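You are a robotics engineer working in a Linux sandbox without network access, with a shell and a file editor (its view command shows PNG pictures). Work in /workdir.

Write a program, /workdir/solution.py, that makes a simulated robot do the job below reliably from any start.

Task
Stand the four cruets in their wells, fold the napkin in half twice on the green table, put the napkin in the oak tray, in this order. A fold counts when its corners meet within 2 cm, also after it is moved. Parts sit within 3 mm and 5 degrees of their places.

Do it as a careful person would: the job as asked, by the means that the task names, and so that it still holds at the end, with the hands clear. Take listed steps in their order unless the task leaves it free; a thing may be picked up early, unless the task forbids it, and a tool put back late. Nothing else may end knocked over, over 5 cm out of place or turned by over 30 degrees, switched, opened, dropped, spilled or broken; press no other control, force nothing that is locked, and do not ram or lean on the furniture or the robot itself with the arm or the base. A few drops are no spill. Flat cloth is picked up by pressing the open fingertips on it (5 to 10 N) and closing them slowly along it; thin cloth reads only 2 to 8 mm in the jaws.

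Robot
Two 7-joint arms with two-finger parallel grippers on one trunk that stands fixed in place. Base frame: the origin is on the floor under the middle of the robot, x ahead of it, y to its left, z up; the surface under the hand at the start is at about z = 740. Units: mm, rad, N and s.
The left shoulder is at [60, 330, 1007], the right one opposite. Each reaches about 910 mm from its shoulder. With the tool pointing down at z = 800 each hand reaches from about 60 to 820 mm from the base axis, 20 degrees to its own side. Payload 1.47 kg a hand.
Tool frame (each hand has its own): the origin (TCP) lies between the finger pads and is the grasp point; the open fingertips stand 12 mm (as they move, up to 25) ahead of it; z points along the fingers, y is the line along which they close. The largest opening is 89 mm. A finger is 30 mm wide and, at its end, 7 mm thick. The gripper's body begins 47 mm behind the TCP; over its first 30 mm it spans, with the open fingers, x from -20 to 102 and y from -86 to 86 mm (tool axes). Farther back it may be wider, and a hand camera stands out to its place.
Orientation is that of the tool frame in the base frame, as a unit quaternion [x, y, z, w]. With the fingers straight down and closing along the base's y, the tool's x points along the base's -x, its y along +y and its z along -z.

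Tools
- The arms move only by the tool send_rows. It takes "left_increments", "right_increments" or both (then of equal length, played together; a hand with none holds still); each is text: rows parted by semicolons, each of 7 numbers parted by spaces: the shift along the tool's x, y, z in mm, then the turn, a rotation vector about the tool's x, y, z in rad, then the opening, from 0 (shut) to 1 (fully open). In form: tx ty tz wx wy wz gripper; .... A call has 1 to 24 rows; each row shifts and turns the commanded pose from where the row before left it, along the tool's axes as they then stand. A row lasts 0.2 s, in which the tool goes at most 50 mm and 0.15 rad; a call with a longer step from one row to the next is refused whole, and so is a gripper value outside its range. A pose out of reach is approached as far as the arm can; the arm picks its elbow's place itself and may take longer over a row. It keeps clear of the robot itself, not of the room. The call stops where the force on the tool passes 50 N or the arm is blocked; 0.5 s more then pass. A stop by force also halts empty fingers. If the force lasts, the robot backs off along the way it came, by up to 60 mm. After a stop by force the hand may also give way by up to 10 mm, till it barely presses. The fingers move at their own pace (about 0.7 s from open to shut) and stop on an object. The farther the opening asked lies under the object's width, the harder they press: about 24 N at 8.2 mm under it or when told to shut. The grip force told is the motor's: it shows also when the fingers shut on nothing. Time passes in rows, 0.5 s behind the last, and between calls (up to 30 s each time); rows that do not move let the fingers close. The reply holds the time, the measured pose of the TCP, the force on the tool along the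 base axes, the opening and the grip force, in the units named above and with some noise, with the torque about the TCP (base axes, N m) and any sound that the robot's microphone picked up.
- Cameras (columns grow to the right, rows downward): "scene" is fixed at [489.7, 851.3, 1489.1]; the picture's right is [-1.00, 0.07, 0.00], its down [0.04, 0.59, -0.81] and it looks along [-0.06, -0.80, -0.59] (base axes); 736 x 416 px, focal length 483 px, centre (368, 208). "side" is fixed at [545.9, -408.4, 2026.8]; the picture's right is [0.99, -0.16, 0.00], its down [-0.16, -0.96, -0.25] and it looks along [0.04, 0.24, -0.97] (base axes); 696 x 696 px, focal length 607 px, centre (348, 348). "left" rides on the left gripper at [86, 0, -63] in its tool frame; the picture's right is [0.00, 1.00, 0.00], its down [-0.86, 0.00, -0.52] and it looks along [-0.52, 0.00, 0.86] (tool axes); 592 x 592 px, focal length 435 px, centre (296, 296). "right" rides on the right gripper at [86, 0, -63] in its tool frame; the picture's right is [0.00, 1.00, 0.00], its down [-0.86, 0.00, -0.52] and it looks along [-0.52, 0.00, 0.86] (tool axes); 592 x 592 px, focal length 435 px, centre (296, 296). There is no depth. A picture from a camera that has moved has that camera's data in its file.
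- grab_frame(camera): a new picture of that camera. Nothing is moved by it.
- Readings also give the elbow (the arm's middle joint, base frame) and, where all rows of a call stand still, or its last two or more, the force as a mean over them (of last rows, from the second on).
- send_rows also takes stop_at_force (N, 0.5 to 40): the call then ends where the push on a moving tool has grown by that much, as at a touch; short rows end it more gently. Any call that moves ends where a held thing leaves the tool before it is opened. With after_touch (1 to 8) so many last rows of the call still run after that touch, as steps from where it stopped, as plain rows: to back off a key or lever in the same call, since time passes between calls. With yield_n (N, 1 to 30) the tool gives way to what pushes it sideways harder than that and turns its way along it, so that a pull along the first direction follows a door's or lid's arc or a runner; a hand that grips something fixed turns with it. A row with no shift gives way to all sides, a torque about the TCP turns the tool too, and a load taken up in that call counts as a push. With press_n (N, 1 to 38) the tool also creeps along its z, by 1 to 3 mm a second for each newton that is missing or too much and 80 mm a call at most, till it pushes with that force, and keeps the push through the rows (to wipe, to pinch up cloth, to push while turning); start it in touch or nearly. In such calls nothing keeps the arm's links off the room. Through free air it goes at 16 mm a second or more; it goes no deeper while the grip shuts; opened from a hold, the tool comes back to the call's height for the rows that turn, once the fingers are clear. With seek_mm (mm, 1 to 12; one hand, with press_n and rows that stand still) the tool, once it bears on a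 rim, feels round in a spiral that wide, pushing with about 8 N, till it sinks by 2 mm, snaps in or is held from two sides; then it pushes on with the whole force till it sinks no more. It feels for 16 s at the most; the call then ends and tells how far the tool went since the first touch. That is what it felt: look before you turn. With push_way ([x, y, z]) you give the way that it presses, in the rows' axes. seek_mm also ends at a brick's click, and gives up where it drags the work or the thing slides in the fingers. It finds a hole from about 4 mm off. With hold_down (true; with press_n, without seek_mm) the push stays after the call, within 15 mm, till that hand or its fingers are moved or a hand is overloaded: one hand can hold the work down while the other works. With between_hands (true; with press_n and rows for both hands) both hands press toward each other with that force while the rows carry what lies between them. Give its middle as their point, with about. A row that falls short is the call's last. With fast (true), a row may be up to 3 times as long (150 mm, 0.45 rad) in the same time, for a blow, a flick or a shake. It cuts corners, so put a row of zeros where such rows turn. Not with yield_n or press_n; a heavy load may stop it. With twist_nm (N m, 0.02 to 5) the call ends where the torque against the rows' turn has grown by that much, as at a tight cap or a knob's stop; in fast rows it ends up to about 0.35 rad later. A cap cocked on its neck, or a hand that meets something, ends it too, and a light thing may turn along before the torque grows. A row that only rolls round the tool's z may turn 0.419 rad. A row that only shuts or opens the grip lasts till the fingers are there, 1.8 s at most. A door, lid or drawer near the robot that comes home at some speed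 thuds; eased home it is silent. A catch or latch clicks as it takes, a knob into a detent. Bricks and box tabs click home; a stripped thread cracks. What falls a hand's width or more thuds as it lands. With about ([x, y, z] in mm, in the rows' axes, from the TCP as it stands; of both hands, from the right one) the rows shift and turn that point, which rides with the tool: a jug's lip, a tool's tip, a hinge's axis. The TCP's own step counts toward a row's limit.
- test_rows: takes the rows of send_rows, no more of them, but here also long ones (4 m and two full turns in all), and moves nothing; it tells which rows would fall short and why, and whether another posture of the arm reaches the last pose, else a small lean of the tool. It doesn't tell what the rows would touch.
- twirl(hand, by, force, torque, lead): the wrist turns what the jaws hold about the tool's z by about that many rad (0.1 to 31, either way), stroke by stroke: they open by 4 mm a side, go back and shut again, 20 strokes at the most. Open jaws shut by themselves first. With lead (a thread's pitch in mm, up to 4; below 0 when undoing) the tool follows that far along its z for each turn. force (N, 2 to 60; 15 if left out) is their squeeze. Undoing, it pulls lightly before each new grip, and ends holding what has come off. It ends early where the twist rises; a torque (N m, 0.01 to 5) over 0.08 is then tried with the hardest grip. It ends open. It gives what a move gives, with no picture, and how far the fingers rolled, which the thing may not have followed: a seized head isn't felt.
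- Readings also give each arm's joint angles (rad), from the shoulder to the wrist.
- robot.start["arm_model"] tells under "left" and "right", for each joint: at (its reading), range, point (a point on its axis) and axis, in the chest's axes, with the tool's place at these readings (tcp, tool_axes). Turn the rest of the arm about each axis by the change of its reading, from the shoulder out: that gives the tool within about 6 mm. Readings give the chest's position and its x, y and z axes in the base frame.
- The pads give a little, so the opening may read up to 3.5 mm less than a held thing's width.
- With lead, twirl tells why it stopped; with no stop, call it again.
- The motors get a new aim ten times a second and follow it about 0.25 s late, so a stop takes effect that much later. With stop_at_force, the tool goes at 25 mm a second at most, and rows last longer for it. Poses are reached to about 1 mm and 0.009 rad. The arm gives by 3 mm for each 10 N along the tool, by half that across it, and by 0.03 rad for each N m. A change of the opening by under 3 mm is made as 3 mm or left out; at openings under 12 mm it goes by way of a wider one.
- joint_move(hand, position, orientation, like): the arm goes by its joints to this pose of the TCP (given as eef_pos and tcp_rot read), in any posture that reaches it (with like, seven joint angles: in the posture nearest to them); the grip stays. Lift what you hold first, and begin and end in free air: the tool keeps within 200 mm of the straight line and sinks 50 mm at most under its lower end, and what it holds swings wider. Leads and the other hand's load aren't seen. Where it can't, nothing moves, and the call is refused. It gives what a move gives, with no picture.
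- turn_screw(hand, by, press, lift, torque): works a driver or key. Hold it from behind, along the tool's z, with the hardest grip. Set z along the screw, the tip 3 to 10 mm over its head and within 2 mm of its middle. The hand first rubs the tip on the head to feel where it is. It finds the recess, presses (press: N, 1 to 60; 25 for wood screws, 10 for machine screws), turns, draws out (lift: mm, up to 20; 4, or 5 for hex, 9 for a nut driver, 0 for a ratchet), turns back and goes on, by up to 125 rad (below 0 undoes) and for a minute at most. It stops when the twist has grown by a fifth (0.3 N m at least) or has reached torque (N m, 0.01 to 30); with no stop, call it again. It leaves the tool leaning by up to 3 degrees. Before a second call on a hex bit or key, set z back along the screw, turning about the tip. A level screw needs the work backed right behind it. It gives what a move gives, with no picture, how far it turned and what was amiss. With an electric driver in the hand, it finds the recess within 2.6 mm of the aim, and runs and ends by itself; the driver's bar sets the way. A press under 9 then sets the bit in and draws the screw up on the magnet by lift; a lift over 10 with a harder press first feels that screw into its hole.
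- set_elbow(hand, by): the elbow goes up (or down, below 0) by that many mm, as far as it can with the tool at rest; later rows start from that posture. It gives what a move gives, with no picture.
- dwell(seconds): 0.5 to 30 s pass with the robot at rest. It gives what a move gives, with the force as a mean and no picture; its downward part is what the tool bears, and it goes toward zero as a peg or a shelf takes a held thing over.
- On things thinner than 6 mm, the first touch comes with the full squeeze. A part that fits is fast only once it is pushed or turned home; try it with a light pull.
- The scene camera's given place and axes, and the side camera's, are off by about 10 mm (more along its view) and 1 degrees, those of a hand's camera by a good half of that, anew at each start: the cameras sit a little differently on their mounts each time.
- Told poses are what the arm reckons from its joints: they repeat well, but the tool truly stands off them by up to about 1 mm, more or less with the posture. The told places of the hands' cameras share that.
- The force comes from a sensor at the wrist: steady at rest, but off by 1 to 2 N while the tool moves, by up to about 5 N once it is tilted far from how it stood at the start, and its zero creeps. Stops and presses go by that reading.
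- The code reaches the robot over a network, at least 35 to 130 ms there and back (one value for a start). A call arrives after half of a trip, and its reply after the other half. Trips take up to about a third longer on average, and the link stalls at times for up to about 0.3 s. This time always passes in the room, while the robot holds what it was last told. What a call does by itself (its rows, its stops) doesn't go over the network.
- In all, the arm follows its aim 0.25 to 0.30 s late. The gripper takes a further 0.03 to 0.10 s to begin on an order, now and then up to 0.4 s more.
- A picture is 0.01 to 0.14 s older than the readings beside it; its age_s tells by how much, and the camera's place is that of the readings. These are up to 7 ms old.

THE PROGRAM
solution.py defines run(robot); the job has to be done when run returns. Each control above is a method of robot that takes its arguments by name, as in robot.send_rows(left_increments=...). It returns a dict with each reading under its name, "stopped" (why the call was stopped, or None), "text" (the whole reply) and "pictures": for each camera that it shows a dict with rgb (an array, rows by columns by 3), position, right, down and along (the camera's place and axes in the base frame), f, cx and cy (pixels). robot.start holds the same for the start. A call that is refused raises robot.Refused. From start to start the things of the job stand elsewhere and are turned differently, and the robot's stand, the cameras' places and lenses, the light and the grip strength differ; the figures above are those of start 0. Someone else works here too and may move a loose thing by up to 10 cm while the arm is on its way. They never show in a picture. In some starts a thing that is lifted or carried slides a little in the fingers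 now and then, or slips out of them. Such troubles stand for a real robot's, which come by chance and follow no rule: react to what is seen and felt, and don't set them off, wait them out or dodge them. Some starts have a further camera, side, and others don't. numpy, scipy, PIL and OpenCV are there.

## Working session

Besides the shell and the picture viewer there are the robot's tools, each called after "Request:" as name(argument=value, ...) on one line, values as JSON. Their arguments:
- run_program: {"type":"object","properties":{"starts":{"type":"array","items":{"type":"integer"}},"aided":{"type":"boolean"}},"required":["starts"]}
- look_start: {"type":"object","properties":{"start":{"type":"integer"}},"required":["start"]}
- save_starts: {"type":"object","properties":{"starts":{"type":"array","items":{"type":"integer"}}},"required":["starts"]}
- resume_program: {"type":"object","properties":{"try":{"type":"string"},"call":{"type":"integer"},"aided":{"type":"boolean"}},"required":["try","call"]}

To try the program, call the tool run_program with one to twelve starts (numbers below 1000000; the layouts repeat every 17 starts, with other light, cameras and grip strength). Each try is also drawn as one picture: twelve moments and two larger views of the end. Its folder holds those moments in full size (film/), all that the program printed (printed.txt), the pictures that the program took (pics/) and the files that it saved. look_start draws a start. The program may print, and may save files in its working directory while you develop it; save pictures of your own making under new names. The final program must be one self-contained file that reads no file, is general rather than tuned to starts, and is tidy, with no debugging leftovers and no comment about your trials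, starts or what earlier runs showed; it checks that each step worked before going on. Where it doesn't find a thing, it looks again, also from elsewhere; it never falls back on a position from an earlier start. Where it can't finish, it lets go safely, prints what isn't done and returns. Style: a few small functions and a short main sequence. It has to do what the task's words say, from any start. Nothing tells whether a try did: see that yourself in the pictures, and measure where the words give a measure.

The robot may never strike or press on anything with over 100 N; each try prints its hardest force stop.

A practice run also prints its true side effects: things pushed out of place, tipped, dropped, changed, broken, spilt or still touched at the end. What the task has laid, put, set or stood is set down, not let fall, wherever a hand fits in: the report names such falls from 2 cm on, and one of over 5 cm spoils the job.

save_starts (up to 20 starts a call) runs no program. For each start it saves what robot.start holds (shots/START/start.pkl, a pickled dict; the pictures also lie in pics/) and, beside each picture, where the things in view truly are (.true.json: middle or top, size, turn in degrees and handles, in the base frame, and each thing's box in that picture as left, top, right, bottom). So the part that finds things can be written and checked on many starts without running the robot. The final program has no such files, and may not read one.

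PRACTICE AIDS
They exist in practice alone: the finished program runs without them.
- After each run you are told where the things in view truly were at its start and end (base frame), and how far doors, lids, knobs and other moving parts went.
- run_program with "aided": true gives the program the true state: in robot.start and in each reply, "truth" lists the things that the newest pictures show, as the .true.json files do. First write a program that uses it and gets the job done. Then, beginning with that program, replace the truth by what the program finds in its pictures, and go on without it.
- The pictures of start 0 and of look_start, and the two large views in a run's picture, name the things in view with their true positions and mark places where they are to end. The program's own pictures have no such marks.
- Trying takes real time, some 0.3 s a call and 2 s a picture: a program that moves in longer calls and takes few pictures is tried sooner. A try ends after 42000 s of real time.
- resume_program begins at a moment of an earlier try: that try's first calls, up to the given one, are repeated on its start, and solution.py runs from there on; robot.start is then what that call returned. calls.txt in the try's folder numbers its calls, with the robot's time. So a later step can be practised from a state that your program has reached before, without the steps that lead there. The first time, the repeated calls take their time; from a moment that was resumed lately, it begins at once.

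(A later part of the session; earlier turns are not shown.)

Request:
run_program(starts=[3502,3503,3504,3505,3506,3507,3508,3509,3510,3511,3512,3513])

```text
start 3502: the program ran to its end; ended at 446 s after 299 calls; force stops 0; side effects: none; picture: runs/034_start3502/film.png
truly, at the start (base frame, mm): salt shaker middle [670.0, 241.0, 771.0], turned 95.0 degrees; pepper shaker middle [401.0, 217.0, 773.0], turned 11.0 degrees; vinegar cruet middle [487.0, 240.0, 785.0], turned -128.0 degrees; oil cruet middle [587.0, 194.0, 785.0], turned 138.0 degrees; napkin middle [531.0, -85.0, 741.0], its own corners [[723.0, -226.0, 741.0], [671.0, 106.0, 741.0], [339.0, 54.0, 741.0], [387.0, -273.0, 741.0]], 100% lying open; green table top [695.0, -133.0, 740.0], turned 90.0 degrees; oak tray top [474.0, -430.0, 748.0], turned 90.0 degrees; oak tray middle [510.0, -430.0, 752.0], turned -90.0 degrees; tray leaflet middle [906.0, -317.0, 873.0], turned -104.0 degrees
truly, at the end (base frame, mm): salt shaker middle [628.0, -332.0, 779.0], turned 69.0 degrees; pepper shaker middle [627.0, -388.0, 781.0], turned 53.0 degrees; vinegar cruet middle [629.0, -450.0, 793.0], turned -141.0 degrees; oil cruet middle [630.0, -515.0, 793.0], turned 124.0 degrees; napkin middle [473.0, -429.0, 750.0], its own corners [[396.0, -347.0, 749.0], [395.0, -346.0, 750.0], [393.0, -346.0, 751.0], [394.0, -349.0, 749.0]], 25% lying open; green table top [695.0, -133.0, 740.0], turned 90.0 degrees; oak tray top [473.0, -430.0, 748.0], turned 90.0 degrees; oak tray middle [509.0, -430.0, 752.0], turned -90.0 degrees; tray leaflet middle [906.0, -317.0, 873.0], turned -104.0 degrees
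The cruets stand in their wells and the folded napkin lies in the tray.

start 3503: the program ran to its end; ended at 449 s after 290 calls; force stops 0; side effects: none; picture: runs/034_start3503/film.png
truly, at the start (base frame, mm): salt shaker middle [371.0, 152.0, 771.0], turned -142.0 degrees; pepper shaker middle [664.0, 115.0, 773.0], turned 132.0 degrees; vinegar cruet middle [674.0, 187.0, 785.0], turned 78.0 degrees; oil cruet middle [439.0, 161.0, 785.0], turned 8.0 degrees; napkin middle [467.0, -134.0, 741.0], its own corners [[650.0, -287.0, 741.0], [619.0, 48.0, 741.0], [284.0, 17.0, 741.0], [312.0, -313.0, 741.0]], 100% lying open; green table top [645.0, -183.0, 740.0], turned 90.0 degrees; oak tray top [424.0, -480.0, 748.0], turned 90.0 degrees; oak tray middle [460.0, -480.0, 752.0], turned -90.0 degrees
truly, at the end (base frame, mm): salt shaker middle [582.0, -384.0, 779.0], turned 121.0 degrees; pepper shaker middle [581.0, -438.0, 781.0], turned 112.0 degrees; vinegar cruet middle [580.0, -500.0, 793.0], turned 44.0 degrees; oil cruet middle [581.0, -569.0, 793.0], turned 7.0 degrees; napkin middle [422.0, -482.0, 750.0], its own corners [[344.0, -400.0, 749.0], [343.0, -400.0, 750.0], [342.0, -400.0, 751.0], [342.0, -404.0, 749.0]], 24% lying open; green table top [645.0, -183.0, 740.0], turned 90.0 degrees; oak tray top [425.0, -480.0, 748.0], turned 90.0 degrees; oak tray middle [461.0, -480.0, 752.0], turned -90.0 degrees; tray leaflet middle [832.0, -409.0, 873.0], turned -76.0 degrees
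The cruets stand in their wells and the folded napkin lies in the tray.

start 3504: the program ran to its end; ended at 432 s after 299 calls; force stops 0; side effects: none; picture: runs/034_start3504/film.png
truly, at the start (base frame, mm): salt shaker middle [296.0, 328.0, 771.0], turned -48.0 degrees; pepper shaker middle [296.0, 390.0, 773.0], turned -177.0 degrees; vinegar cruet middle [480.0, 376.0, 785.0], turned 64.0 degrees; oil cruet middle [706.0, 302.0, 785.0], turned 84.0 degrees; napkin middle [445.0, 82.0, 741.0], its own corners [[636.0, -60.0, 741.0], [586.0, 272.0, 741.0], [254.0, 222.0, 741.0], [300.0, -106.0, 741.0]], 100% lying open; green table top [595.0, 17.0, 740.0], turned 90.0 degrees; oak tray top [374.0, -280.0, 748.0], turned 90.0 degrees; oak tray middle [410.0, -280.0, 752.0], turned -90.0 degrees
truly, at the end (base frame, mm): salt shaker middle [531.0, -182.0, 779.0], turned -82.0 degrees; pepper shaker middle [531.0, -238.0, 781.0], turned 140.0 degrees; vinegar cruet middle [531.0, -298.0, 793.0], turned 36.0 degrees; oil cruet middle [531.0, -365.0, 793.0], turned 69.0 degrees; napkin middle [376.0, -277.0, 750.0], its own corners [[300.0, -193.0, 749.0], [298.0, -192.0, 750.0], [296.0, -193.0, 750.0], [298.0, -199.0, 749.0]], 27% lying open; green table top [595.0, 17.0, 740.0], turned 90.0 degrees; oak tray top [374.0, -280.0, 748.0], turned 90.0 degrees; oak tray middle [410.0, -280.0, 752.0], turned -90.0 degrees; tray leaflet middle [816.0, -183.0, 873.0], turned -99.0 degrees
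The cruets stand in their wells and the folded napkin lies in the tray.

start 3505: the program ran to its end; ended at 488 s after 333 calls; force stops 0; side effects: none; picture: runs/034_start3505/film.png
truly, at the start (base frame, mm): salt shaker middle [350.0, 285.0, 771.0], turned 160.0 degrees; pepper shaker middle [638.0, 226.0, 773.0], turned -82.0 degrees; vinegar cruet middle [702.0, 211.0, 785.0], turned -20.0 degrees; oil cruet middle [471.0, 261.0, 785.0], turned -67.0 degrees; napkin middle [494.0, -27.0, 741.0], its own corners [[690.0, -162.0, 741.0], [627.0, 168.0, 741.0], [298.0, 106.0, 741.0], [356.0, -219.0, 741.0]], 100% lying open; green table top [695.0, -83.0, 740.0], turned 90.0 degrees; oak tray top [474.0, -380.0, 748.0], turned 90.0 degrees; oak tray middle [510.0, -380.0, 752.0], turned -90.0 degrees; tray leaflet middle [866.0, -306.0, 873.0], turned -92.0 degrees
truly, at the end (base frame, mm): salt shaker middle [630.0, -282.0, 779.0], turned 154.0 degrees; pepper shaker middle [630.0, -338.0, 781.0], turned -124.0 degrees; vinegar cruet middle [631.0, -398.0, 793.0], turned -7.0 degrees; oil cruet middle [630.0, -466.0, 793.0], turned -78.0 degrees; napkin middle [504.0, -1.0, 744.0], its own corners [[418.0, -150.0, 741.0], [460.0, 159.0, 741.0], [411.0, 160.0, 741.0], [425.0, -178.0, 741.0]], 51% lying open; green table top [695.0, -83.0, 740.0], turned 90.0 degrees; oak tray top [474.0, -380.0, 748.0], turned 90.0 degrees
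Stopped: the corners of the first fold do not meet. Not done: fold the napkin in half; fold it in half again; put it in the tray.

start 3506: the program ran to its end; ended at 390 s after 276 calls; force stops 0; side effects: none; picture: runs/034_start3506/film.png
truly, at the start (base frame, mm): salt shaker middle [575.0, 254.0, 771.0], turned 114.0 degrees; pepper shaker middle [456.0, 369.0, 773.0], turned 58.0 degrees; vinegar cruet middle [428.0, 229.0, 785.0], turned -125.0 degrees; oil cruet middle [605.0, 356.0, 785.0], turned -62.0 degrees; napkin middle [563.0, 6.0, 741.0], its own corners [[766.0, -120.0, 741.0], [689.0, 204.0, 741.0], [362.0, 130.0, 741.0], [434.0, -193.0, 741.0]], 100% lying open; green table top [745.0, -33.0, 740.0], turned 90.0 degrees; oak tray top [524.0, -330.0, 748.0], turned 90.0 degrees; oak tray middle [560.0, -330.0, 752.0], turned -90.0 degrees
truly, at the end (base frame, mm): salt shaker middle [680.0, -233.0, 779.0], turned 98.0 degrees; pepper shaker middle [681.0, -288.0, 781.0], turned 29.0 degrees; vinegar cruet middle [680.0, -350.0, 793.0], turned -121.0 degrees; oil cruet middle [680.0, -416.0, 793.0], turned -89.0 degrees; napkin middle [522.0, -328.0, 750.0], its own corners [[445.0, -245.0, 749.0], [444.0, -246.0, 750.0], [442.0, -244.0, 751.0], [444.0, -248.0, 749.0]], 26% lying open; green table top [745.0, -33.0, 740.0], turned 90.0 degrees; oak tray top [524.0, -330.0, 748.0], turned 90.0 degrees; oak tray middle [560.0, -330.0, 752.0], turned -90.0 degrees; tray leaflet middle [968.0, -187.0, 873.0], turned -73.0 degrees
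The cruets stand in their wells and the folded napkin lies in the tray.

start 3507: the program ran to its end; ended at 386 s after 262 calls; force stops 0; side effects: none; picture: runs/034_start3507/film.png
truly, at the start (base frame, mm): salt shaker middle [573.0, 268.0, 771.0], turned 22.0 degrees; pepper shaker middle [443.0, 366.0, 773.0], turned 58.0 degrees; vinegar cruet middle [382.0, 187.0, 785.0], turned 175.0 degrees; oil cruet middle [310.0, 232.0, 785.0], turned -35.0 degrees; napkin middle [445.0, -18.0, 741.0], its own corners [[636.0, -160.0, 741.0], [586.0, 173.0, 741.0], [254.0, 122.0, 741.0], [300.0, -205.0, 741.0]], 100% lying open; green table top [595.0, -83.0, 740.0], turned 90.0 degrees; oak tray top [374.0, -380.0, 748.0], turned 90.0 degrees; oak tray middle [410.0, -380.0, 752.0], turned -90.0 degrees; tray leaflet middle [770.0, -246.0, 873.0], turned -98.0 degrees
truly, at the end (base frame, mm): salt shaker middle [530.0, -282.0, 779.0], turned 3.0 degrees; pepper shaker middle [531.0, -337.0, 781.0], turned 30.0 degrees; vinegar cruet middle [530.0, -400.0, 793.0], turned 146.0 degrees; oil cruet middle [532.0, -467.0, 793.0], turned -32.0 degrees; napkin middle [374.0, -377.0, 750.0], its own corners [[298.0, -294.0, 749.0], [295.0, -293.0, 750.0], [293.0, -294.0, 751.0], [294.0, -299.0, 749.0]], 26% lying open; green table top [595.0, -83.0, 740.0], turned 90.0 degrees; oak tray top [374.0, -380.0, 748.0], turned 90.0 degrees; oak tray middle [410.0, -380.0, 752.0], turned -90.0 degrees; tray leaflet middle [770.0, -246.0, 873.0], turned -98.0 degrees
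The cruets stand in their wells and the folded napkin lies in the tray.

start 3508: the program ran to its end; ended at 441 s after 312 calls; force stops 0; side effects: none; picture: runs/034_start3508/film.png
truly, at the start (base frame, mm): salt shaker middle [663.0, 227.0, 771.0], turned 57.0 degrees; pepper shaker middle [487.0, 255.0, 773.0], turned 172.0 degrees; vinegar cruet middle [361.0, 366.0, 785.0], turned -7.0 degrees; oil cruet middle [251.0, 401.0, 785.0], turned -129.0 degrees; napkin middle [408.0, 55.0, 741.0], its own corners [[592.0, -96.0, 741.0], [558.0, 238.0, 741.0], [224.0, 204.0, 741.0], [254.0, -125.0, 741.0]], 100% lying open; green table top [595.0, -33.0, 740.0], turned 90.0 degrees; oak tray top [374.0, -330.0, 748.0], turned 90.0 degrees; oak tray middle [410.0, -330.0, 752.0], turned -90.0 degrees; tray leaflet middle [780.0, -297.0, 873.0], turned -95.0 degrees
truly, at the end (base frame, mm): salt shaker middle [530.0, -231.0, 779.0], turned 40.0 degrees; pepper shaker middle [530.0, -286.0, 781.0], turned 165.0 degrees; vinegar cruet middle [531.0, -347.0, 793.0], turned -34.0 degrees; oil cruet middle [531.0, -416.0, 793.0], turned -169.0 degrees; napkin middle [375.0, -328.0, 750.0], its own corners [[299.0, -245.0, 749.0], [296.0, -244.0, 750.0], [295.0, -244.0, 751.0], [299.0, -248.0, 749.0]], 26% lying open; green table top [595.0, -33.0, 740.0], turned 90.0 degrees; oak tray top [374.0, -329.0, 748.0], turned 90.0 degrees; oak tray middle [410.0, -329.0, 752.0], turned -90.0 degrees; tray leaflet middle [780.0, -297.0, 873.0], turned -95.0 degrees
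The cruets stand in their wells and the folded napkin lies in the tray.

start 3509: the program ran to its end; ended at 364 s after 252 calls; force stops 0; side effects: none; picture: runs/034_start3509/film.png
truly, at the start (base frame, mm): salt shaker middle [504.0, 254.0, 771.0], turned 40.0 degrees; pepper shaker middle [486.0, 147.0, 773.0], turned 158.0 degrees; vinegar cruet middle [672.0, 227.0, 785.0], turned -104.0 degrees; oil cruet middle [411.0, 114.0, 785.0], turned 60.0 degrees; napkin middle [595.0, -68.0, 741.0], its own corners [[786.0, -210.0, 741.0], [736.0, 122.0, 741.0], [404.0, 72.0, 741.0], [450.0, -256.0, 741.0]], 100% lying open; green table top [745.0, -133.0, 740.0], turned 90.0 degrees; oak tray top [524.0, -430.0, 748.0], turned 90.0 degrees; oak tray middle [560.0, -430.0, 752.0], turned -90.0 degrees; tray leaflet middle [917.0, -283.0, 873.0], turned -94.0 degrees
truly, at the end (base frame, mm): salt shaker middle [680.0, -334.0, 779.0], turned 37.0 degrees; pepper shaker middle [680.0, -389.0, 781.0], turned -160.0 degrees; vinegar cruet middle [680.0, -449.0, 793.0], turned -107.0 degrees; oil cruet middle [680.0, -517.0, 793.0], turned 59.0 degrees; napkin middle [526.0, -430.0, 750.0], its own corners [[452.0, -345.0, 749.0], [450.0, -344.0, 750.0], [449.0, -344.0, 751.0], [451.0, -349.0, 749.0]], 26% lying open; green table top [745.0, -133.0, 740.0], turned 90.0 degrees; oak tray top [524.0, -430.0, 748.0], turned 90.0 degrees; oak tray middle [560.0, -430.0, 752.0], turned -90.0 degrees; tray leaflet middle [917.0, -283.0, 873.0], turned -94.0 degrees
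The cruets stand in their wells and the folded napkin lies in the tray.

start 3510: the program ran to its end; ended at 456 s after 301 calls; force stops 0; side effects: none; picture: runs/034_start3510/film.png
truly, at the start (base frame, mm): salt shaker middle [315.0, 330.0, 771.0], turned -113.0 degrees; pepper shaker middle [484.0, 406.0, 773.0], turned 5.0 degrees; vinegar cruet middle [437.0, 273.0, 785.0], turned 61.0 degrees; oil cruet middle [549.0, 380.0, 785.0], turned -164.0 degrees; napkin middle [428.0, 4.0, 741.0], its own corners [[613.0, -146.0, 741.0], [577.0, 188.0, 741.0], [243.0, 152.0, 741.0], [275.0, -177.0, 741.0]], 100% lying open; green table top [595.0, -33.0, 740.0], turned 90.0 degrees; oak tray top [374.0, -330.0, 748.0], turned 90.0 degrees; oak tray middle [410.0, -330.0, 752.0], turned -90.0 degrees; tray leaflet middle [802.0, -276.0, 873.0], turned -79.0 degrees
truly, at the end (base frame, mm): salt shaker middle [531.0, -231.0, 779.0], turned -123.0 degrees; pepper shaker middle [531.0, -287.0, 781.0], turned -10.0 degrees; vinegar cruet middle [531.0, -349.0, 793.0], turned 53.0 degrees; oil cruet middle [530.0, -416.0, 793.0], turned 169.0 degrees; napkin middle [375.0, -334.0, 750.0], its own corners [[298.0, -250.0, 749.0], [298.0, -250.0, 750.0], [296.0, -251.0, 751.0], [297.0, -255.0, 749.0]], 26% lying open; oak tray top [374.0, -330.0, 748.0], turned 90.0 degrees; oak tray middle [410.0, -330.0, 752.0], turned -90.0 degrees; tray leaflet middle [802.0, -276.0, 873.0], turned -79.0 degrees
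The cruets stand in their wells and the folded napkin lies in the tray.

start 3511: the program ran to its end; ended at 461 s after 319 calls; force stops 0; side effects: none; picture: runs/034_start3511/film.png
truly, at the start (base frame, mm): salt shaker middle [593.0, 268.0, 771.0], turned 112.0 degrees; pepper shaker middle [343.0, 316.0, 773.0], turned -168.0 degrees; vinegar cruet middle [490.0, 387.0, 785.0], turned 1.0 degrees; oil cruet middle [766.0, 340.0, 785.0], turned -51.0 degrees; napkin middle [447.0, 63.0, 741.0], its own corners [[642.0, -74.0, 741.0], [583.0, 257.0, 741.0], [253.0, 198.0, 741.0], [307.0, -129.0, 741.0]], 100% lying open; green table top [645.0, -33.0, 740.0], turned 90.0 degrees; oak tray top [424.0, -330.0, 748.0], turned 90.0 degrees; oak tray middle [460.0, -330.0, 752.0], turned -90.0 degrees; tray leaflet middle [850.0, -193.0, 873.0], turned -98.0 degrees
truly, at the end (base frame, mm): salt shaker middle [580.0, -232.0, 779.0], turned 91.0 degrees; pepper shaker middle [580.0, -289.0, 781.0], turned 159.0 degrees; vinegar cruet middle [580.0, -349.0, 793.0], turned -37.0 degrees; oil cruet middle [580.0, -417.0, 793.0], turned -79.0 degrees; napkin middle [425.0, -328.0, 750.0], its own corners [[348.0, -244.0, 749.0], [347.0, -244.0, 750.0], [346.0, -243.0, 751.0], [348.0, -247.0, 749.0]], 26% lying open; green table top [645.0, -33.0, 740.0], turned 90.0 degrees; oak tray top [424.0, -330.0, 748.0], turned 90.0 degrees; oak tray middle [460.0, -330.0, 752.0], turned -90.0 degrees; tray leaflet middle [850.0, -193.0, 873.0], turned -98.0 degrees
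The cruets stand in their wells and the folded napkin lies in the tray.

start 3512: the program ran to its end; ended at 377 s after 243 calls; force stops 0; side effects: none; picture: runs/034_start3512/film.png
truly, at the start (base frame, mm): salt shaker middle [468.0, 98.0, 772.0], turned -145.0 degrees; pepper shaker middle [372.0, 79.0, 774.0], turned -16.0 degrees; vinegar cruet middle [440.0, 207.0, 785.0], turned 92.0 degrees; oil cruet middle [516.0, 232.0, 785.0], turned -21.0 degrees; napkin middle [410.0, -77.0, 742.0], its own corners [[610.0, -204.0, 741.0], [540.0, 114.0, 741.0], [213.0, 50.0, 741.0], [278.0, -273.0, 741.0]], 98% lying open; green table top [595.0, -183.0, 740.0], turned 90.0 degrees; oak tray top [374.0, -480.0, 748.0], turned 90.0 degrees; oak tray middle [410.0, -480.0, 752.0], turned -90.0 degrees; tray leaflet middle [811.0, -372.0, 873.0], turned -99.0 degrees
truly, at the end (base frame, mm): salt shaker middle [530.0, -386.0, 779.0], turned -112.0 degrees; pepper shaker middle [530.0, -441.0, 781.0], turned -19.0 degrees; vinegar cruet middle [530.0, -501.0, 793.0], turned -3.0 degrees; oil cruet middle [529.0, -570.0, 793.0], turned -44.0 degrees; napkin middle [372.0, -480.0, 750.0], its own corners [[295.0, -396.0, 749.0], [296.0, -395.0, 750.0], [294.0, -396.0, 751.0], [294.0, -400.0, 749.0]], 25% lying open; green table top [595.0, -183.0, 740.0], turned 90.0 degrees; oak tray top [374.0, -481.0, 748.0], turned 90.0 degrees; oak tray middle [410.0, -482.0, 752.0], turned -90.0 degrees; tray leaflet middle [811.0, -372.0, 873.0], turned -99.0 degrees
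The cruets stand in their wells and the folded napkin lies in the tray.

start 3513: the program ran to its end; ended at 579 s after 376 calls; force stops 0; side effects: none; picture: runs/034_start3513/film.png
truly, at the start (base frame, mm): salt shaker middle [424.0, 228.0, 771.0], turned 151.0 degrees; pepper shaker middle [724.0, 218.0, 773.0], turned 13.0 degrees; vinegar cruet middle [520.0, 232.0, 785.0], turned 95.0 degrees; oil cruet middle [713.0, 292.0, 785.0], turned -131.0 degrees; napkin middle [518.0, 11.0, 741.0], its own corners [[707.0, -134.0, 741.0], [661.0, 200.0, 741.0], [329.0, 154.0, 741.0], [371.0, -174.0, 741.0]], 100% lying open; green table top [695.0, -33.0, 740.0], turned 90.0 degrees; oak tray top [474.0, -330.0, 748.0], turned 90.0 degrees; oak tray middle [510.0, -330.0, 752.0], turned -90.0 degrees
truly, at the end (base frame, mm): salt shaker middle [629.0, -234.0, 779.0], turned -155.0 degrees; pepper shaker middle [629.0, -289.0, 781.0], turned 0.0 degrees; vinegar cruet middle [629.0, -349.0, 793.0], turned 79.0 degrees; oil cruet middle [628.0, -417.0, 793.0], turned -149.0 degrees; napkin middle [510.0, 18.0, 745.0], its own corners [[403.0, -70.0, 741.0], [440.0, 154.0, 741.0], [438.0, 153.0, 741.0], [408.0, -66.0, 742.0]], 37% lying open; green table top [695.0, -33.0, 740.0], turned 90.0 degrees; oak tray top [474.0, -330.0, 748.0], turned 90.0 degrees
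Stopped: the fingers do not get hold of both layers of the napkin. Not done: fold it in half again; put it in the tray.
```

```bash
cd /workdir; ls runs/034_start3505 runs/034_start3505/film | tr '\n' ' '; tail -45 runs/034_start3505/calls.txt | cut -c1-200 | head -30; ls runs/034_start3505/pics | sort -n | tail -8 | tr '\n' ' '; ls runs/034_start3513/pics/*png | sort -t/ -k4 -n | tail -12 | tr '\n' ' '
```

```text
runs/034_start3505: calls.txt film film.png pics printed.txt solution.py  runs/034_start3505/film: 00_0s.png 01_25s.png 02_56s.png 03_82s.png 04_106s.png 05_135s.png 06_164s.png 07_205s.png 08_257s.png 09_322s.png 10_401s.png 11_488s.png 289 397.5 s joint_move
290 398.8 s joint_move
291 398.9 s grab_frame
292 401.2 s joint_move
293 402.6 s joint_move
294 404.7 s joint_move
295 406.0 s joint_move
296 408.2 s joint_move
297 409.8 s send_rows
298 411.0 s send_rows
299 412.8 s send_rows
300 421.6 s send_rows
301 422.9 s send_rows
302 424.1 s send_rows
303 425.6 s send_rows
304 426.9 s joint_move
305 428.2 s joint_move
306 430.3 s joint_move
307 432.5 s joint_move
308 433.9 s joint_move
309 434.0 s grab_frame
310 435.7 s joint_move
311 437.9 s joint_move
312 439.9 s joint_move
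313 441.4 s joint_move
314 442.8 s joint_move
315 445.2 s send_rows
316 446.4 s send_rows
317 447.6 s send_rows
318 464.4 s send_rows
325_right.json 325_right.png 329_right.json 329_right.png 349_right.json 349_right.png 371_right.json 371_right.png runs/034_start3513/pics/246_right.png runs/034_start3513/pics/249_right.png runs/034_start3513/pics/254_right.png runs/034_start3513/pics/275_right.png runs/034_start3513/pics/299_right.png runs/034_start3513/pics/324_right.png runs/034_start3513/pics/347_right.png runs/034_start3513/pics/349_right.png runs/034_start3513/pics/371_right.png runs/034_start3513/pics/373_right.png runs/034_start3513/pics/397_right.png runs/034_start3513/pics/419_right.png 
```

```bash
cd /workdir; ls runs | tail -15; ls runs/034_start3505 runs/034_start3505/pics | head -80; cat runs/034_start3505/printed.txt
```

```text
033_start3460
033_start3462
033_start3465
034_start3502
034_start3503
034_start3504
034_start3505
034_start3506
034_start3507
034_start3508
034_start3509
034_start3510
034_start3511
034_start3512
034_start3513
runs/034_start3505:
calls.txt
film
film.png
pics
printed.txt
solution.py

runs/034_start3505/pics:
000_left.json
000_left.png
000_right.json
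000_right.png
000_scene.json
000_scene.png
000_side.json
000_side.png
009_right.json
009_right.png
015_right.json
015_right.png
018_right.json
018_right.png
020_right.json
020_right.png
022_right.json
022_right.png
025_right.json
025_right.png
027_right.json
027_right.png
037_left.json
037_left.png
041_left.json
041_left.png
049_right.json
049_right.png
052_right.json
052_right.png
056_right.json
056_right.png
058_right.json
058_right.png
062_right.json
062_right.png
066_right.json
066_right.png
075_right.json
075_right.png
080_left.json
080_left.png
084_left.json
084_left.png
087_left.json
087_left.png
089_left.json
089_left.png
093_left.json
093_left.png
105_right.json
105_right.png
109_right.json
109_right.png
112_right.json
112_right.png
114_right.json
114_right.png
122_right.json
122_right.png
124_right.json
124_right.png
128_right.json
128_right.png
131_right.json
131_right.png
134_right.json
134_right.png
137_right.json
137_right.png
145_right.json
Stopped: the corners of the first fold do not meet. Not done: fold the napkin in half; fold it in half again; put it in the tray.
```

```bash
cd /workdir; cat src/g_cloth_steps.py
```

```text
# ---------------------------------------------------------------- the napkin

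WHOLE, STRIP, PACK = (NAPKIN, NAPKIN), (NAPKIN / 2, NAPKIN), (NAPKIN / 2, NAPKIN / 2)
FOLDING_PLACE = np.array([570.0, 10.0])     # of the first crease: there both hands reach all of the strip


def find_napkin(bot, scene, size, guess):
    """Look at the napkin from the robot's side, until it lies in the middle of the view."""
    guesses = [guess, guess + [0, 170, 0], guess - [0, 170, 0], guess + [120, 0, 0]]
    for _ in range(6):
        middle = guesses.pop(0)
        view = bot.look_from(RIGHT, at(middle - [130, 0, 0], 1120), 0)
        corners, share = spot_cloth(view, size, TABLE + 2)
        if corners is not None and norm((corners.mean(axis=0) - middle)[:2]) < 50:
            scene.napkin = corners
            return share
        if corners is not None:
            guesses.insert(0, corners.mean(axis=0))
        if not guesses:
            break
    raise Failed("the napkin is not to be seen")


def squeeze(bot, hands):
    """Fingers that bear on the table may stop short of their full force: let them take hold anew."""
    for _ in range(4):
        anew = {hand: [(bot.pos(hand), bot.rot(hand), gap) for gap in (bot.gap(hand) + 5, 0, 0)]
                for hand in hands if bot.now[hand + "_grasp_force"] < 15}
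        if anew:
            bot.play(anew)


def pinch(bot, spots, opening, force, rows, least):
    """Press the open fingertips on the cloth and close them along it; tells whether they hold enough of it.

    spots is {hand: (point, rotation, how far the hand shifts while it closes)}, least is {hand: thickness}."""
    def place(hand, gap):
        point, rot, shift = spots[hand]
        return point + shift * (1 - gap / opening) - rot.apply([0, 0, tip(gap)])
    for above in (40, 3):
        bot.line({hand: (place(hand, opening) + UP * above, spots[hand][1], opening) for hand in spots}, step=25)
    bot.grip(spots, [opening] * 3, press_n=force)
    bot.play({hand: [(bot.pos(hand) + place(hand, gap) - place(hand, opening) + [0.1 * (-1) ** row, 0, 0],
                      bot.rot(hand), gap) for row, gap in enumerate([*np.linspace(opening, 0, rows + 1)[1:], 0])]
              for hand in spots}, press_n=force)
    squeeze(bot, spots)
    if all(least[hand] <= bot.gap(hand) < 9 for hand in spots):
        return True
    release(bot, spots, UP * 40)
    return False


def release(bot, hands, away):
    """Open the fingers, draw them off the cloth and lift them."""
    for _ in range(2):
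        if not bot.line({hand: (bot.pos(hand) + UP * 3, None, 24) for hand in hands}):
            break
    bot.line({hand: (bot.pos(hand) + away, None, 24) for hand in hands}, step=30)
    upright = {hand: down(heading_of(bot.rot(hand).apply([-1, 0, 0]))) for hand in hands}
    bot.line({hand: (at(bot.pos(hand), ALOFT), upright[hand], OPEN) for hand in hands})


def lay(bot, ends, rots, heading, lean):
    """Lift the cloth by its middle line so that it hangs doubled, draw it down on the table and let go."""
    paths = {hand: [] for hand in ends}
    for t in np.linspace(0, 1, 13):
        ahead, height = (np.interp(t, [0, 0.4, 0.92, 1], way) for way in ([-235, -135, -14, 0], [162, 140, 15, 10]))
        trailing = Rot.from_rotvec(unit(heading + 90) * np.radians(lean * max(0, t - 0.3) / 0.7))
        for hand, end in ends.items():
            rot = trailing * rots[hand]
            paths[hand].append((end + unit(heading) * ahead + UP * height - rot.apply([0, 0, 25]), rot, 0))
    bot.line({hand: (bot.pos(hand) + UP * 176, None, None) for hand in ends}, step=30)
    bot.line({hand: (path[0][0] + UP * 14, path[0][1], None) for hand, path in paths.items()}, step=30)
    bot.play(paths)
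    release(bot, ends, UP * 60 + unit(heading) * 35)


def is_neat(bot, scene, size):
    """Where the corners do not meet, the outline is crooked or not the size of the folded napkin."""
    share = find_napkin(bot, scene, size, scene.napkin.mean(axis=0))
    return share > 0.8 and np.abs(lengths(scene.napkin) - np.tile(size[::-1], 2) + 2).max() < 12


def lay_strip(bot, scene):
    """Take the napkin at both ends of its middle line and lay it down as a strip."""
    far_right, far_left, near_left, near_right = scene.napkin
    left, right = (far_left + near_left) / 2, (far_right + near_right) / 2
    spots = {hand: (at(end - unit(heading_of(outward)) * 24, TABLE + 1), down(heading_of(outward)), 0)
             for hand, end, outward in ((RIGHT, right, right - left), (LEFT, left, left - right))}
    for hand, (point, rot, _) in spots.items():
        bot.swing(hand, at(point, ALOFT), rot)
    if not pinch(bot, spots, 46, 6, 10, {LEFT: 1.0, RIGHT: 1.0}):
        return False
    crease = at(np.maximum(FOLDING_PLACE, scene.tray[:2] + [30, 330]), TABLE)
    lay(bot, {hand: crease + [0, 145 * SIDE[hand], 0] for hand in SIDE}, {LEFT: down(90), RIGHT: down(-90)}, 0, 25)
    scene.napkin = np.array([crease - [65, 0, 0]] * 4)
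    return True


def fold_once(bot, scene):
    middle = on_tray(scene.tray, 20, 360, TABLE)
    for _ in range(4):
        find_napkin(bot, scene, WHOLE, middle)
        if lay_strip(bot, scene):
            if is_neat(bot, scene, STRIP):
                return
            raise Failed("the corners of the first fold do not meet")
    raise Failed("the fingers get no hold of the napkin")


def lay_pack(bot, scene):
    """Take the strip across its middle and lay it down doubled.

    On the open edge the fingertips lean and bear with their corners, so that they gather the lower layer too."""
    far_right, far_left, near_left, near_right = scene.napkin
    yaw = heading_of(far_left + near_left - far_right - near_right) - 90
    middle, half = scene.napkin.mean(axis=0), np.mean(lengths(scene.napkin)[1::2]) / 2
    far, near = middle + unit(yaw) * (half - 18), middle - unit(yaw) * (half - 16.5) + UP * 2.5
    spots = {LEFT: (far, down(yaw + 180), 0), RIGHT: (near, down(yaw, 14, yaw), 0)}
    bot.swing(LEFT, far + [30, 200, 190], down(yaw + 180), -180)
    bot.swing(RIGHT, near + UP * 130, down(yaw), -35)
    bot.go(LEFT, far + UP * 130)
    held = pinch(bot, spots, 48, 16, 6, {LEFT: 2.25, RIGHT: 3.2})
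    if held:
        ends = {hand: at(middle + [(norm(far - near) / 2 + 1) * SIDE[hand], -40, 0], TABLE) for hand in SIDE}
        lay(bot, ends, {LEFT: down(180), RIGHT: down(0, 14, 0)}, -90, 15)
        scene.napkin = scene.napkin + [0, 30, 0]
    bot.go(LEFT, bot.pos(LEFT) + [0, 350, 30])
    return held


def fold_again(bot, scene):
    for _ in range(6):
        if lay_pack(bot, scene):
            if is_neat(bot, scene, PACK):
                return
            raise Failed("the corners of the second fold do not meet")
        find_napkin(bot, scene, STRIP, scene.napkin.mean(axis=0))
    raise Failed("the fingers do not get hold of both layers of the napkin")


def take_pack(bot, scene):
    """The right hand takes the folded napkin by its last crease, and lifts that a little."""
    for _ in range(4):
        far_right, _, _, near_right = scene.napkin
        inward = unit(heading_of(far_right - near_right) + 90)
        point, rot = at((far_right + near_right) / 2 + inward * 5, TABLE + 4), down(heading_of(inward) + 90)
        bot.swing(RIGHT, at(point, ALOFT), rot, 120)
        if pinch(bot, {RIGHT: (point, rot, inward * 25)}, 50, 12, 10, {RIGHT: 2.6}):
            bot.go(RIGHT, at(bot.pos(RIGHT) - inward * 10, TABLE + 50), step=20)
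            return
        find_napkin(bot, scene, PACK, scene.napkin.mean(axis=0))
    raise Failed("the fingers get no hold of the folded napkin")


def put_in_tray(bot, scene):
    """Draw the folded napkin over the rim and into the compartment."""
    find_tray(bot, scene)
    take_pack(bot, scene)
    for left, z in ((190, TABLE + 90), (60, TABLE + 90), (-65, TABLE + 50)):
        bot.go(RIGHT, on_tray(scene.tray, COMPARTMENT_AHEAD + 2, left, z), down(scene.tray[2] + 180), step=20)
    onward = unit(scene.tray[2] - 90)
    bot.go(RIGHT, bot.pos(RIGHT) + onward * 10, None, 30, step=5)
    bot.go(RIGHT, bot.pos(RIGHT) + onward * 15 + UP * 40, step=10)
    bot.go(RIGHT, on_tray(scene.tray, 20, 100, ALOFT), None, OPEN, step=30)
    view = bot.look_from(RIGHT, on_tray(scene.tray, 70, 100, 1080), -90, PARK[RIGHT][2])
    corners, _ = spot_cloth(view, PACK, FLOOR + 4)
    if corners is None or norm(corners.mean(axis=0) - on_tray(scene.tray, COMPARTMENT_AHEAD, 0, FLOOR)) > 35:
        raise Failed("the napkin does not lie in the compartment")


# ---------------------------------------------------------------- the job

STEPS = ((stand_cruets, "stand the cruets in their wells"), (fold_once, "fold the napkin in half"),
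         (fold_again, "fold it in half again"), (put_in_tray, "put it in the tray"))


def let_go(bot):
    """Set down what the hands may hold, and lift them clear."""
    for hand in SIDE:
        if bot.asked[hand] == 0 and bot.gap(hand) > 1:
            bot.go(hand, at(bot.pos(hand), TABLE + 35), stop_at_force=5)
        bot.grip([hand], [min(OPEN, bot.gap(hand) + 20)])
        bot.go(hand, at(bot.pos(hand), max(ALOFT, bot.pos(hand)[2])))


def run(robot):
    bot, scene = Bot(robot), Scene()
    for index, (step, _) in enumerate(STEPS):
        try:
            step(bot, scene)
        except (Failed, robot.Refused) as trouble:
            let_go(bot)
            print(f"Stopped: {trouble}. Not done: {'; '.join(name for _, name in STEPS[index:])}.")
            return
    print("The cruets stand in their wells and the folded napkin lies in the tray.")
```

```bash
cd /workdir; cat src/e_cloth.py; cat src/a_core.py
```

```text
def cloth_outline(corners, z):
    """Points along the sides of a four-cornered piece of cloth, and their normals."""
    corners = np.c_[np.reshape(corners, (4, 2)), np.full(4, z)]
    sides = np.roll(corners, -1, axis=0) - corners
    points = corners[:, None] + sides[:, None] * np.linspace(0.04, 0.96, 30)[:, None]
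    return points.reshape(-1, 3), np.repeat(np.cross(sides, UP) / norm(sides, axis=1, keepdims=True), 30, axis=0)


def spot_cloth(view, size, z):
    """Corners (far right, far left, near left, near right) of blue cloth of about this size, or None;
    and the share of the straight lines between them that its edges follow."""
    def blue(colours):
        return np.clip(1.3 * colours[..., 2] - colours[..., 1] - 0.3 * np.median(view.image[..., 2]), -0.4, 0.3)
    score, (*middle, yaw) = spot_rectangle(view, blue, size, z, np.arange(-45, 45, 3))
    if score < 0.12:
        return None, 0.0
    guess = [middle + (unit(yaw) * size[0] * ahead + unit(yaw + 90) * size[1] * left)[:2] / 2
             for ahead, left in ((1, -1), (1, 1), (-1, 1), (-1, -1))]
    corners, share = fit([view], lambda _, values: cloth_outline(values, z), np.ravel(guess), 12.0, (14, 8, 4, 3))
    return np.c_[corners.reshape(4, 2), np.full(4, z)], share


def lengths(corners):
    """Of the far, left, near and right side."""
    return norm(np.roll(corners, -1, axis=0) - corners, axis=1)
"""Stand four cruets in their wells, fold the napkin in half twice and lay it in the tray."""
from dataclasses import dataclass, field, replace

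import cv2
import numpy as np
from scipy.optimize import least_squares
from scipy.spatial.transform import Rotation as Rot

LEFT, RIGHT = "left", "right"
SIDE = {LEFT: 1, RIGHT: -1}
OTHER = {LEFT: RIGHT, RIGHT: LEFT}
SHOULDER = {LEFT: np.array([60.0, 330.0]), RIGHT: np.array([60.0, -330.0])}
REACH = 685.0           # from the shoulder, with the fingers pointing down
OPEN = 88.9
TABLE = 740.0
ALOFT = TABLE + 175     # at this height a hand and its load clear all that stands on the table
PARK = {LEFT: ((380, 560, 1020), 90, 0), RIGHT: ((500, -230, 1080), -90, 90)}      # place, yaw, tuck
UP = np.array([0.0, 0.0, 1.0])
norm = np.linalg.norm

TRAY_SIZE = 320.0, 240.0
RIM, FLOOR = TABLE + 24, TABLE + 8      # top of the tray; floor of its wells and of its compartment
WELLS_AHEAD = 120.0                     # of the tray's middle
COMPARTMENT_AHEAD = -36.0
NAPKIN = 340.0


@dataclass(frozen=True)
class Cruet:
    name: str
    colour: str
    radius: float
    shoulder: float     # height up to which it has that radius
    top: float          # radius of its cap or cork
    height: float
    well: float         # place of its well in the row

    @property
    def shaker(self):
        return self.name.endswith("shaker")


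CRUETS = (Cruet("salt shaker", "white", 14.0, 58.0, 10.0, 62.0, 97.0),
          Cruet("pepper shaker", "black", 17.0, 62.0, 13.0, 66.0, 42.0),
          Cruet("vinegar cruet", "red", 20.5, 49.5, 9.1, 90.5, -19.0),
          Cruet("oil cruet", "yellow", 24.0, 49.5, 9.1, 90.5, -87.0))


@dataclass
class Scene:
    """What has been seen of the things of the job."""
    tray: np.ndarray = None                         # x, y, yaw
    feet: dict = field(default_factory=dict)        # of the cruets that wait their turn
    left_at: dict = field(default_factory=dict)     # where a hand last had to do with each cruet
    table: object = None                            # a view of the table between the arms
    napkin: np.ndarray = None                       # corners of its outline


class Failed(Exception):
    """A step could not be finished."""


# ---------------------------------------------------------------- geometry (mm, degrees)

def unit(heading):
    return np.array([np.cos(np.radians(heading)), np.sin(np.radians(heading)), 0.0])


def heading_of(vector):
    return np.degrees(np.arctan2(vector[1], vector[0]))


def wrap(angle):
    return (angle + 180) % 360 - 180


def at(point, z):
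    return np.array([point[0], point[1], z], float)


def down(yaw, lean=0.0, toward=0.0):
    """Fingers down, the camera on the side opposite to yaw, the tips leaning toward a heading."""
    tilt = Rot.from_rotvec(unit(toward - 90) * np.radians(lean))
    return tilt * Rot.from_euler("z", yaw, degrees=True) * Rot.from_quat([0, 1, 0, 0])


def tip(gap):
    """How far the fingertips stand ahead of the TCP at an opening."""
    return np.sqrt(55 ** 2 - (gap / 2 - 9) ** 2) - 30


# ---------------------------------------------------------------- motion

class Bot:
    """The robot with its newest readings; moves are given as poses in the base frame."""

    def __init__(self, robot):
        self.robot = robot
        self.now = dict(robot.start)
        self.asked = {hand: min(OPEN, self.gap(hand)) for hand in SIDE}
        self.mount = {hand: np.zeros(6) for hand in SIDE}

    def pos(self, hand):
        return np.array(self.now[hand + "_eef_pos"], float)

    def rot(self, hand):
        return Rot.from_quat(self.now[hand + "_tcp_rot"])

    def gap(self, hand):
        return self.now[hand + "_finger_gap"]

    def call(self, tool, **args):
        reply = getattr(self.robot, tool)(**args)
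        self.now.update(reply)
        return reply.get("stopped")

    def look(self, hand):
        self.call("grab_frame", camera=hand)
        return View(self.now["pictures"][hand], self.mount[hand])

    def play(self, paths, **options):
        """Run {hand: [(position, rotation, opening), ...]}; gives why it was stopped, or None."""
        last = {hand: (self.pos(hand), self.rot(hand)) for hand in paths}
        for first in range(0, len(next(iter(paths.values()))), 24):
            args = {}
            for hand, path in paths.items():
                rows = []
                for pos, rot, gap in path[first:first + 24]:
                    back = last[hand][1].inv()
                    row = [*back.apply(pos - last[hand][0]), *(back * rot).as_rotvec(), gap / OPEN]
                    rows.append(" ".join(f"{value:.4f}" for value in row))
                    last[hand], self.asked[hand] = (pos, rot), gap
                args[hand + "_increments"] = ";".join(rows)
            stopped = self.call("send_rows", **args, **options)
            if stopped:
                return stopped
        return None

    def line(self, goals, step=35.0, **options):
        """Go straight to {hand: (position, rotation, opening)}; None leaves a part as it is."""
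        legs, rows = {}, 1
        for hand, (pos, rot, gap) in goals.items():
            shift = np.zeros(3) if pos is None else pos - self.pos(hand)
            turn = np.zeros(3) if rot is None else (rot * self.rot(hand).inv()).as_rotvec()
            legs[hand] = shift, turn, self.asked[hand] if gap is None else gap
            rows = max(rows, int(np.ceil(max(norm(shift) / step, norm(turn) / 0.13))))
        return self.play({hand: [(self.pos(hand) + shift * t, Rot.from_rotvec(turn * t) * self.rot(hand), gap)
                                 for t in np.arange(1, rows + 1) / rows]
                          for hand, (shift, turn, gap) in legs.items()}, **options)

    def go(self, hand, pos=None, rot=None, gap=None, **options):
        return self.line({hand: (pos, rot, gap)}, **options)

    def grip(self, hands, gaps, **options):
        return self.play({hand: [(self.pos(hand), self.rot(hand), gap) for gap in gaps] for hand in hands}, **options)

    def arm(self, hand, joints):
        """The TCP, the tool's axes and the elbow at these joint angles."""
        model = self.robot.start["arm_model"][hand]
        turn, shift, points = np.eye(3), np.array(self.robot.start["chest position"], float), []
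        for point, axis, angle in zip(model["point"], model["axis"], np.subtract(joints, model["at"])):
            points.append(turn @ point + shift)
            turn = turn @ cv2.Rodrigues(np.multiply(axis, angle / norm(axis)))[0]
            shift = points[-1] - turn @ point
        return turn @ model["tcp"] + shift, turn @ np.transpose(model["tool_axes"]), points[3]

    def posture(self, hand, pos, rot, tuck):
        """Joint angles for a pose, with the elbow tucked in by that much toward the other arm."""
        bearing = heading_of(pos[:2] - SHOULDER[hand])
        inward = unit(bearing - 90 * SIDE[hand])[:2]
        roll = wrap(SIDE[hand] * (heading_of(rot.apply([1, 0, 0])) - bearing))
        swivel = tuck / 150
        usual = np.array([np.radians(-SIDE[hand] * bearing) + swivel, 0.5, -swivel, 1.8, 0, 1, np.radians(roll)])

        def misfit(joints):
            tcp, axes, elbow = self.arm(hand, joints)
            return np.r_[tcp - pos, 300 * cv2.Rodrigues(rot.as_matrix() @ axes.T)[0].ravel(),
                         0.05 * ((elbow[:2] - SHOULDER[hand]) @ inward - tuck), joints - usual]
        lowest = np.where((np.arange(7) == 1) & (tuck != 0), 0.05, -np.inf)
        joints = least_squares(misfit, usual, bounds=(lowest, np.inf), max_nfev=40).x
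        return np.radians(wrap(np.degrees(joints)))

    def legs(self, hand, pos, rot, tuck):
        """Poses and postures on the way to a pose: the joints turn evenly, unless the tool would dip or stray."""
        postures = np.array(self.now[hand + "_joint angles"]), self.posture(hand, pos, rot, tuck)
        count, legs = int(np.abs(postures[1] - postures[0])[:6].max() / 0.5) + 2, []
        for point, like in zip(np.linspace(self.pos(hand), pos, count)[1:-1], np.linspace(*postures, count)[1:-1]):
            tcp, axes, _ = self.arm(hand, like)
            safe = tcp[2] > ALOFT + 20 and norm((tcp - point)[:2]) < 110
            legs.append((tcp, Rot.from_matrix(axes), like) if safe else (point, down(heading_of(-axes[:, 0])), like))
        return legs + [(pos, rot, postures[1])]

    def swing(self, hand, pos, rot, tuck=0.0):
        """Go by the joints, above all that stands on the table. Where a load slips out, it ends and tells so."""
        if self.pos(hand)[2] < ALOFT - 15:
            self.go(hand, at(self.pos(hand), ALOFT))
        for point, turned, like in self.legs(hand, np.array(pos, float), rot, tuck):
            try:
                stopped = self.call("joint_move", hand=hand, position=point.tolist(),
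                                    orientation=turned.as_quat().tolist(), like=like.tolist())
            except self.robot.Refused:
                stopped = self.go(hand, point, turned)
            if stopped and "left the tool" not in stopped:
                raise Failed(f"the {hand} arm met something on its way")
            if stopped:
                return stopped
        return None

    def park(self, hand):
        """Get this hand out of the other one's way."""
        pos, yaw, tuck = PARK[hand]
        if SIDE[hand] * (self.pos(hand)[1] - pos[1]) < -10 or self.pos(hand)[2] < ALOFT - 15:
            self.swing(hand, pos, down(yaw), tuck)

    def look_from(self, hand, pos, yaw, tuck=0.0):
        self.park(OTHER[hand])
        self.swing(hand, pos, down(yaw), tuck)
        return self.look(hand)
```

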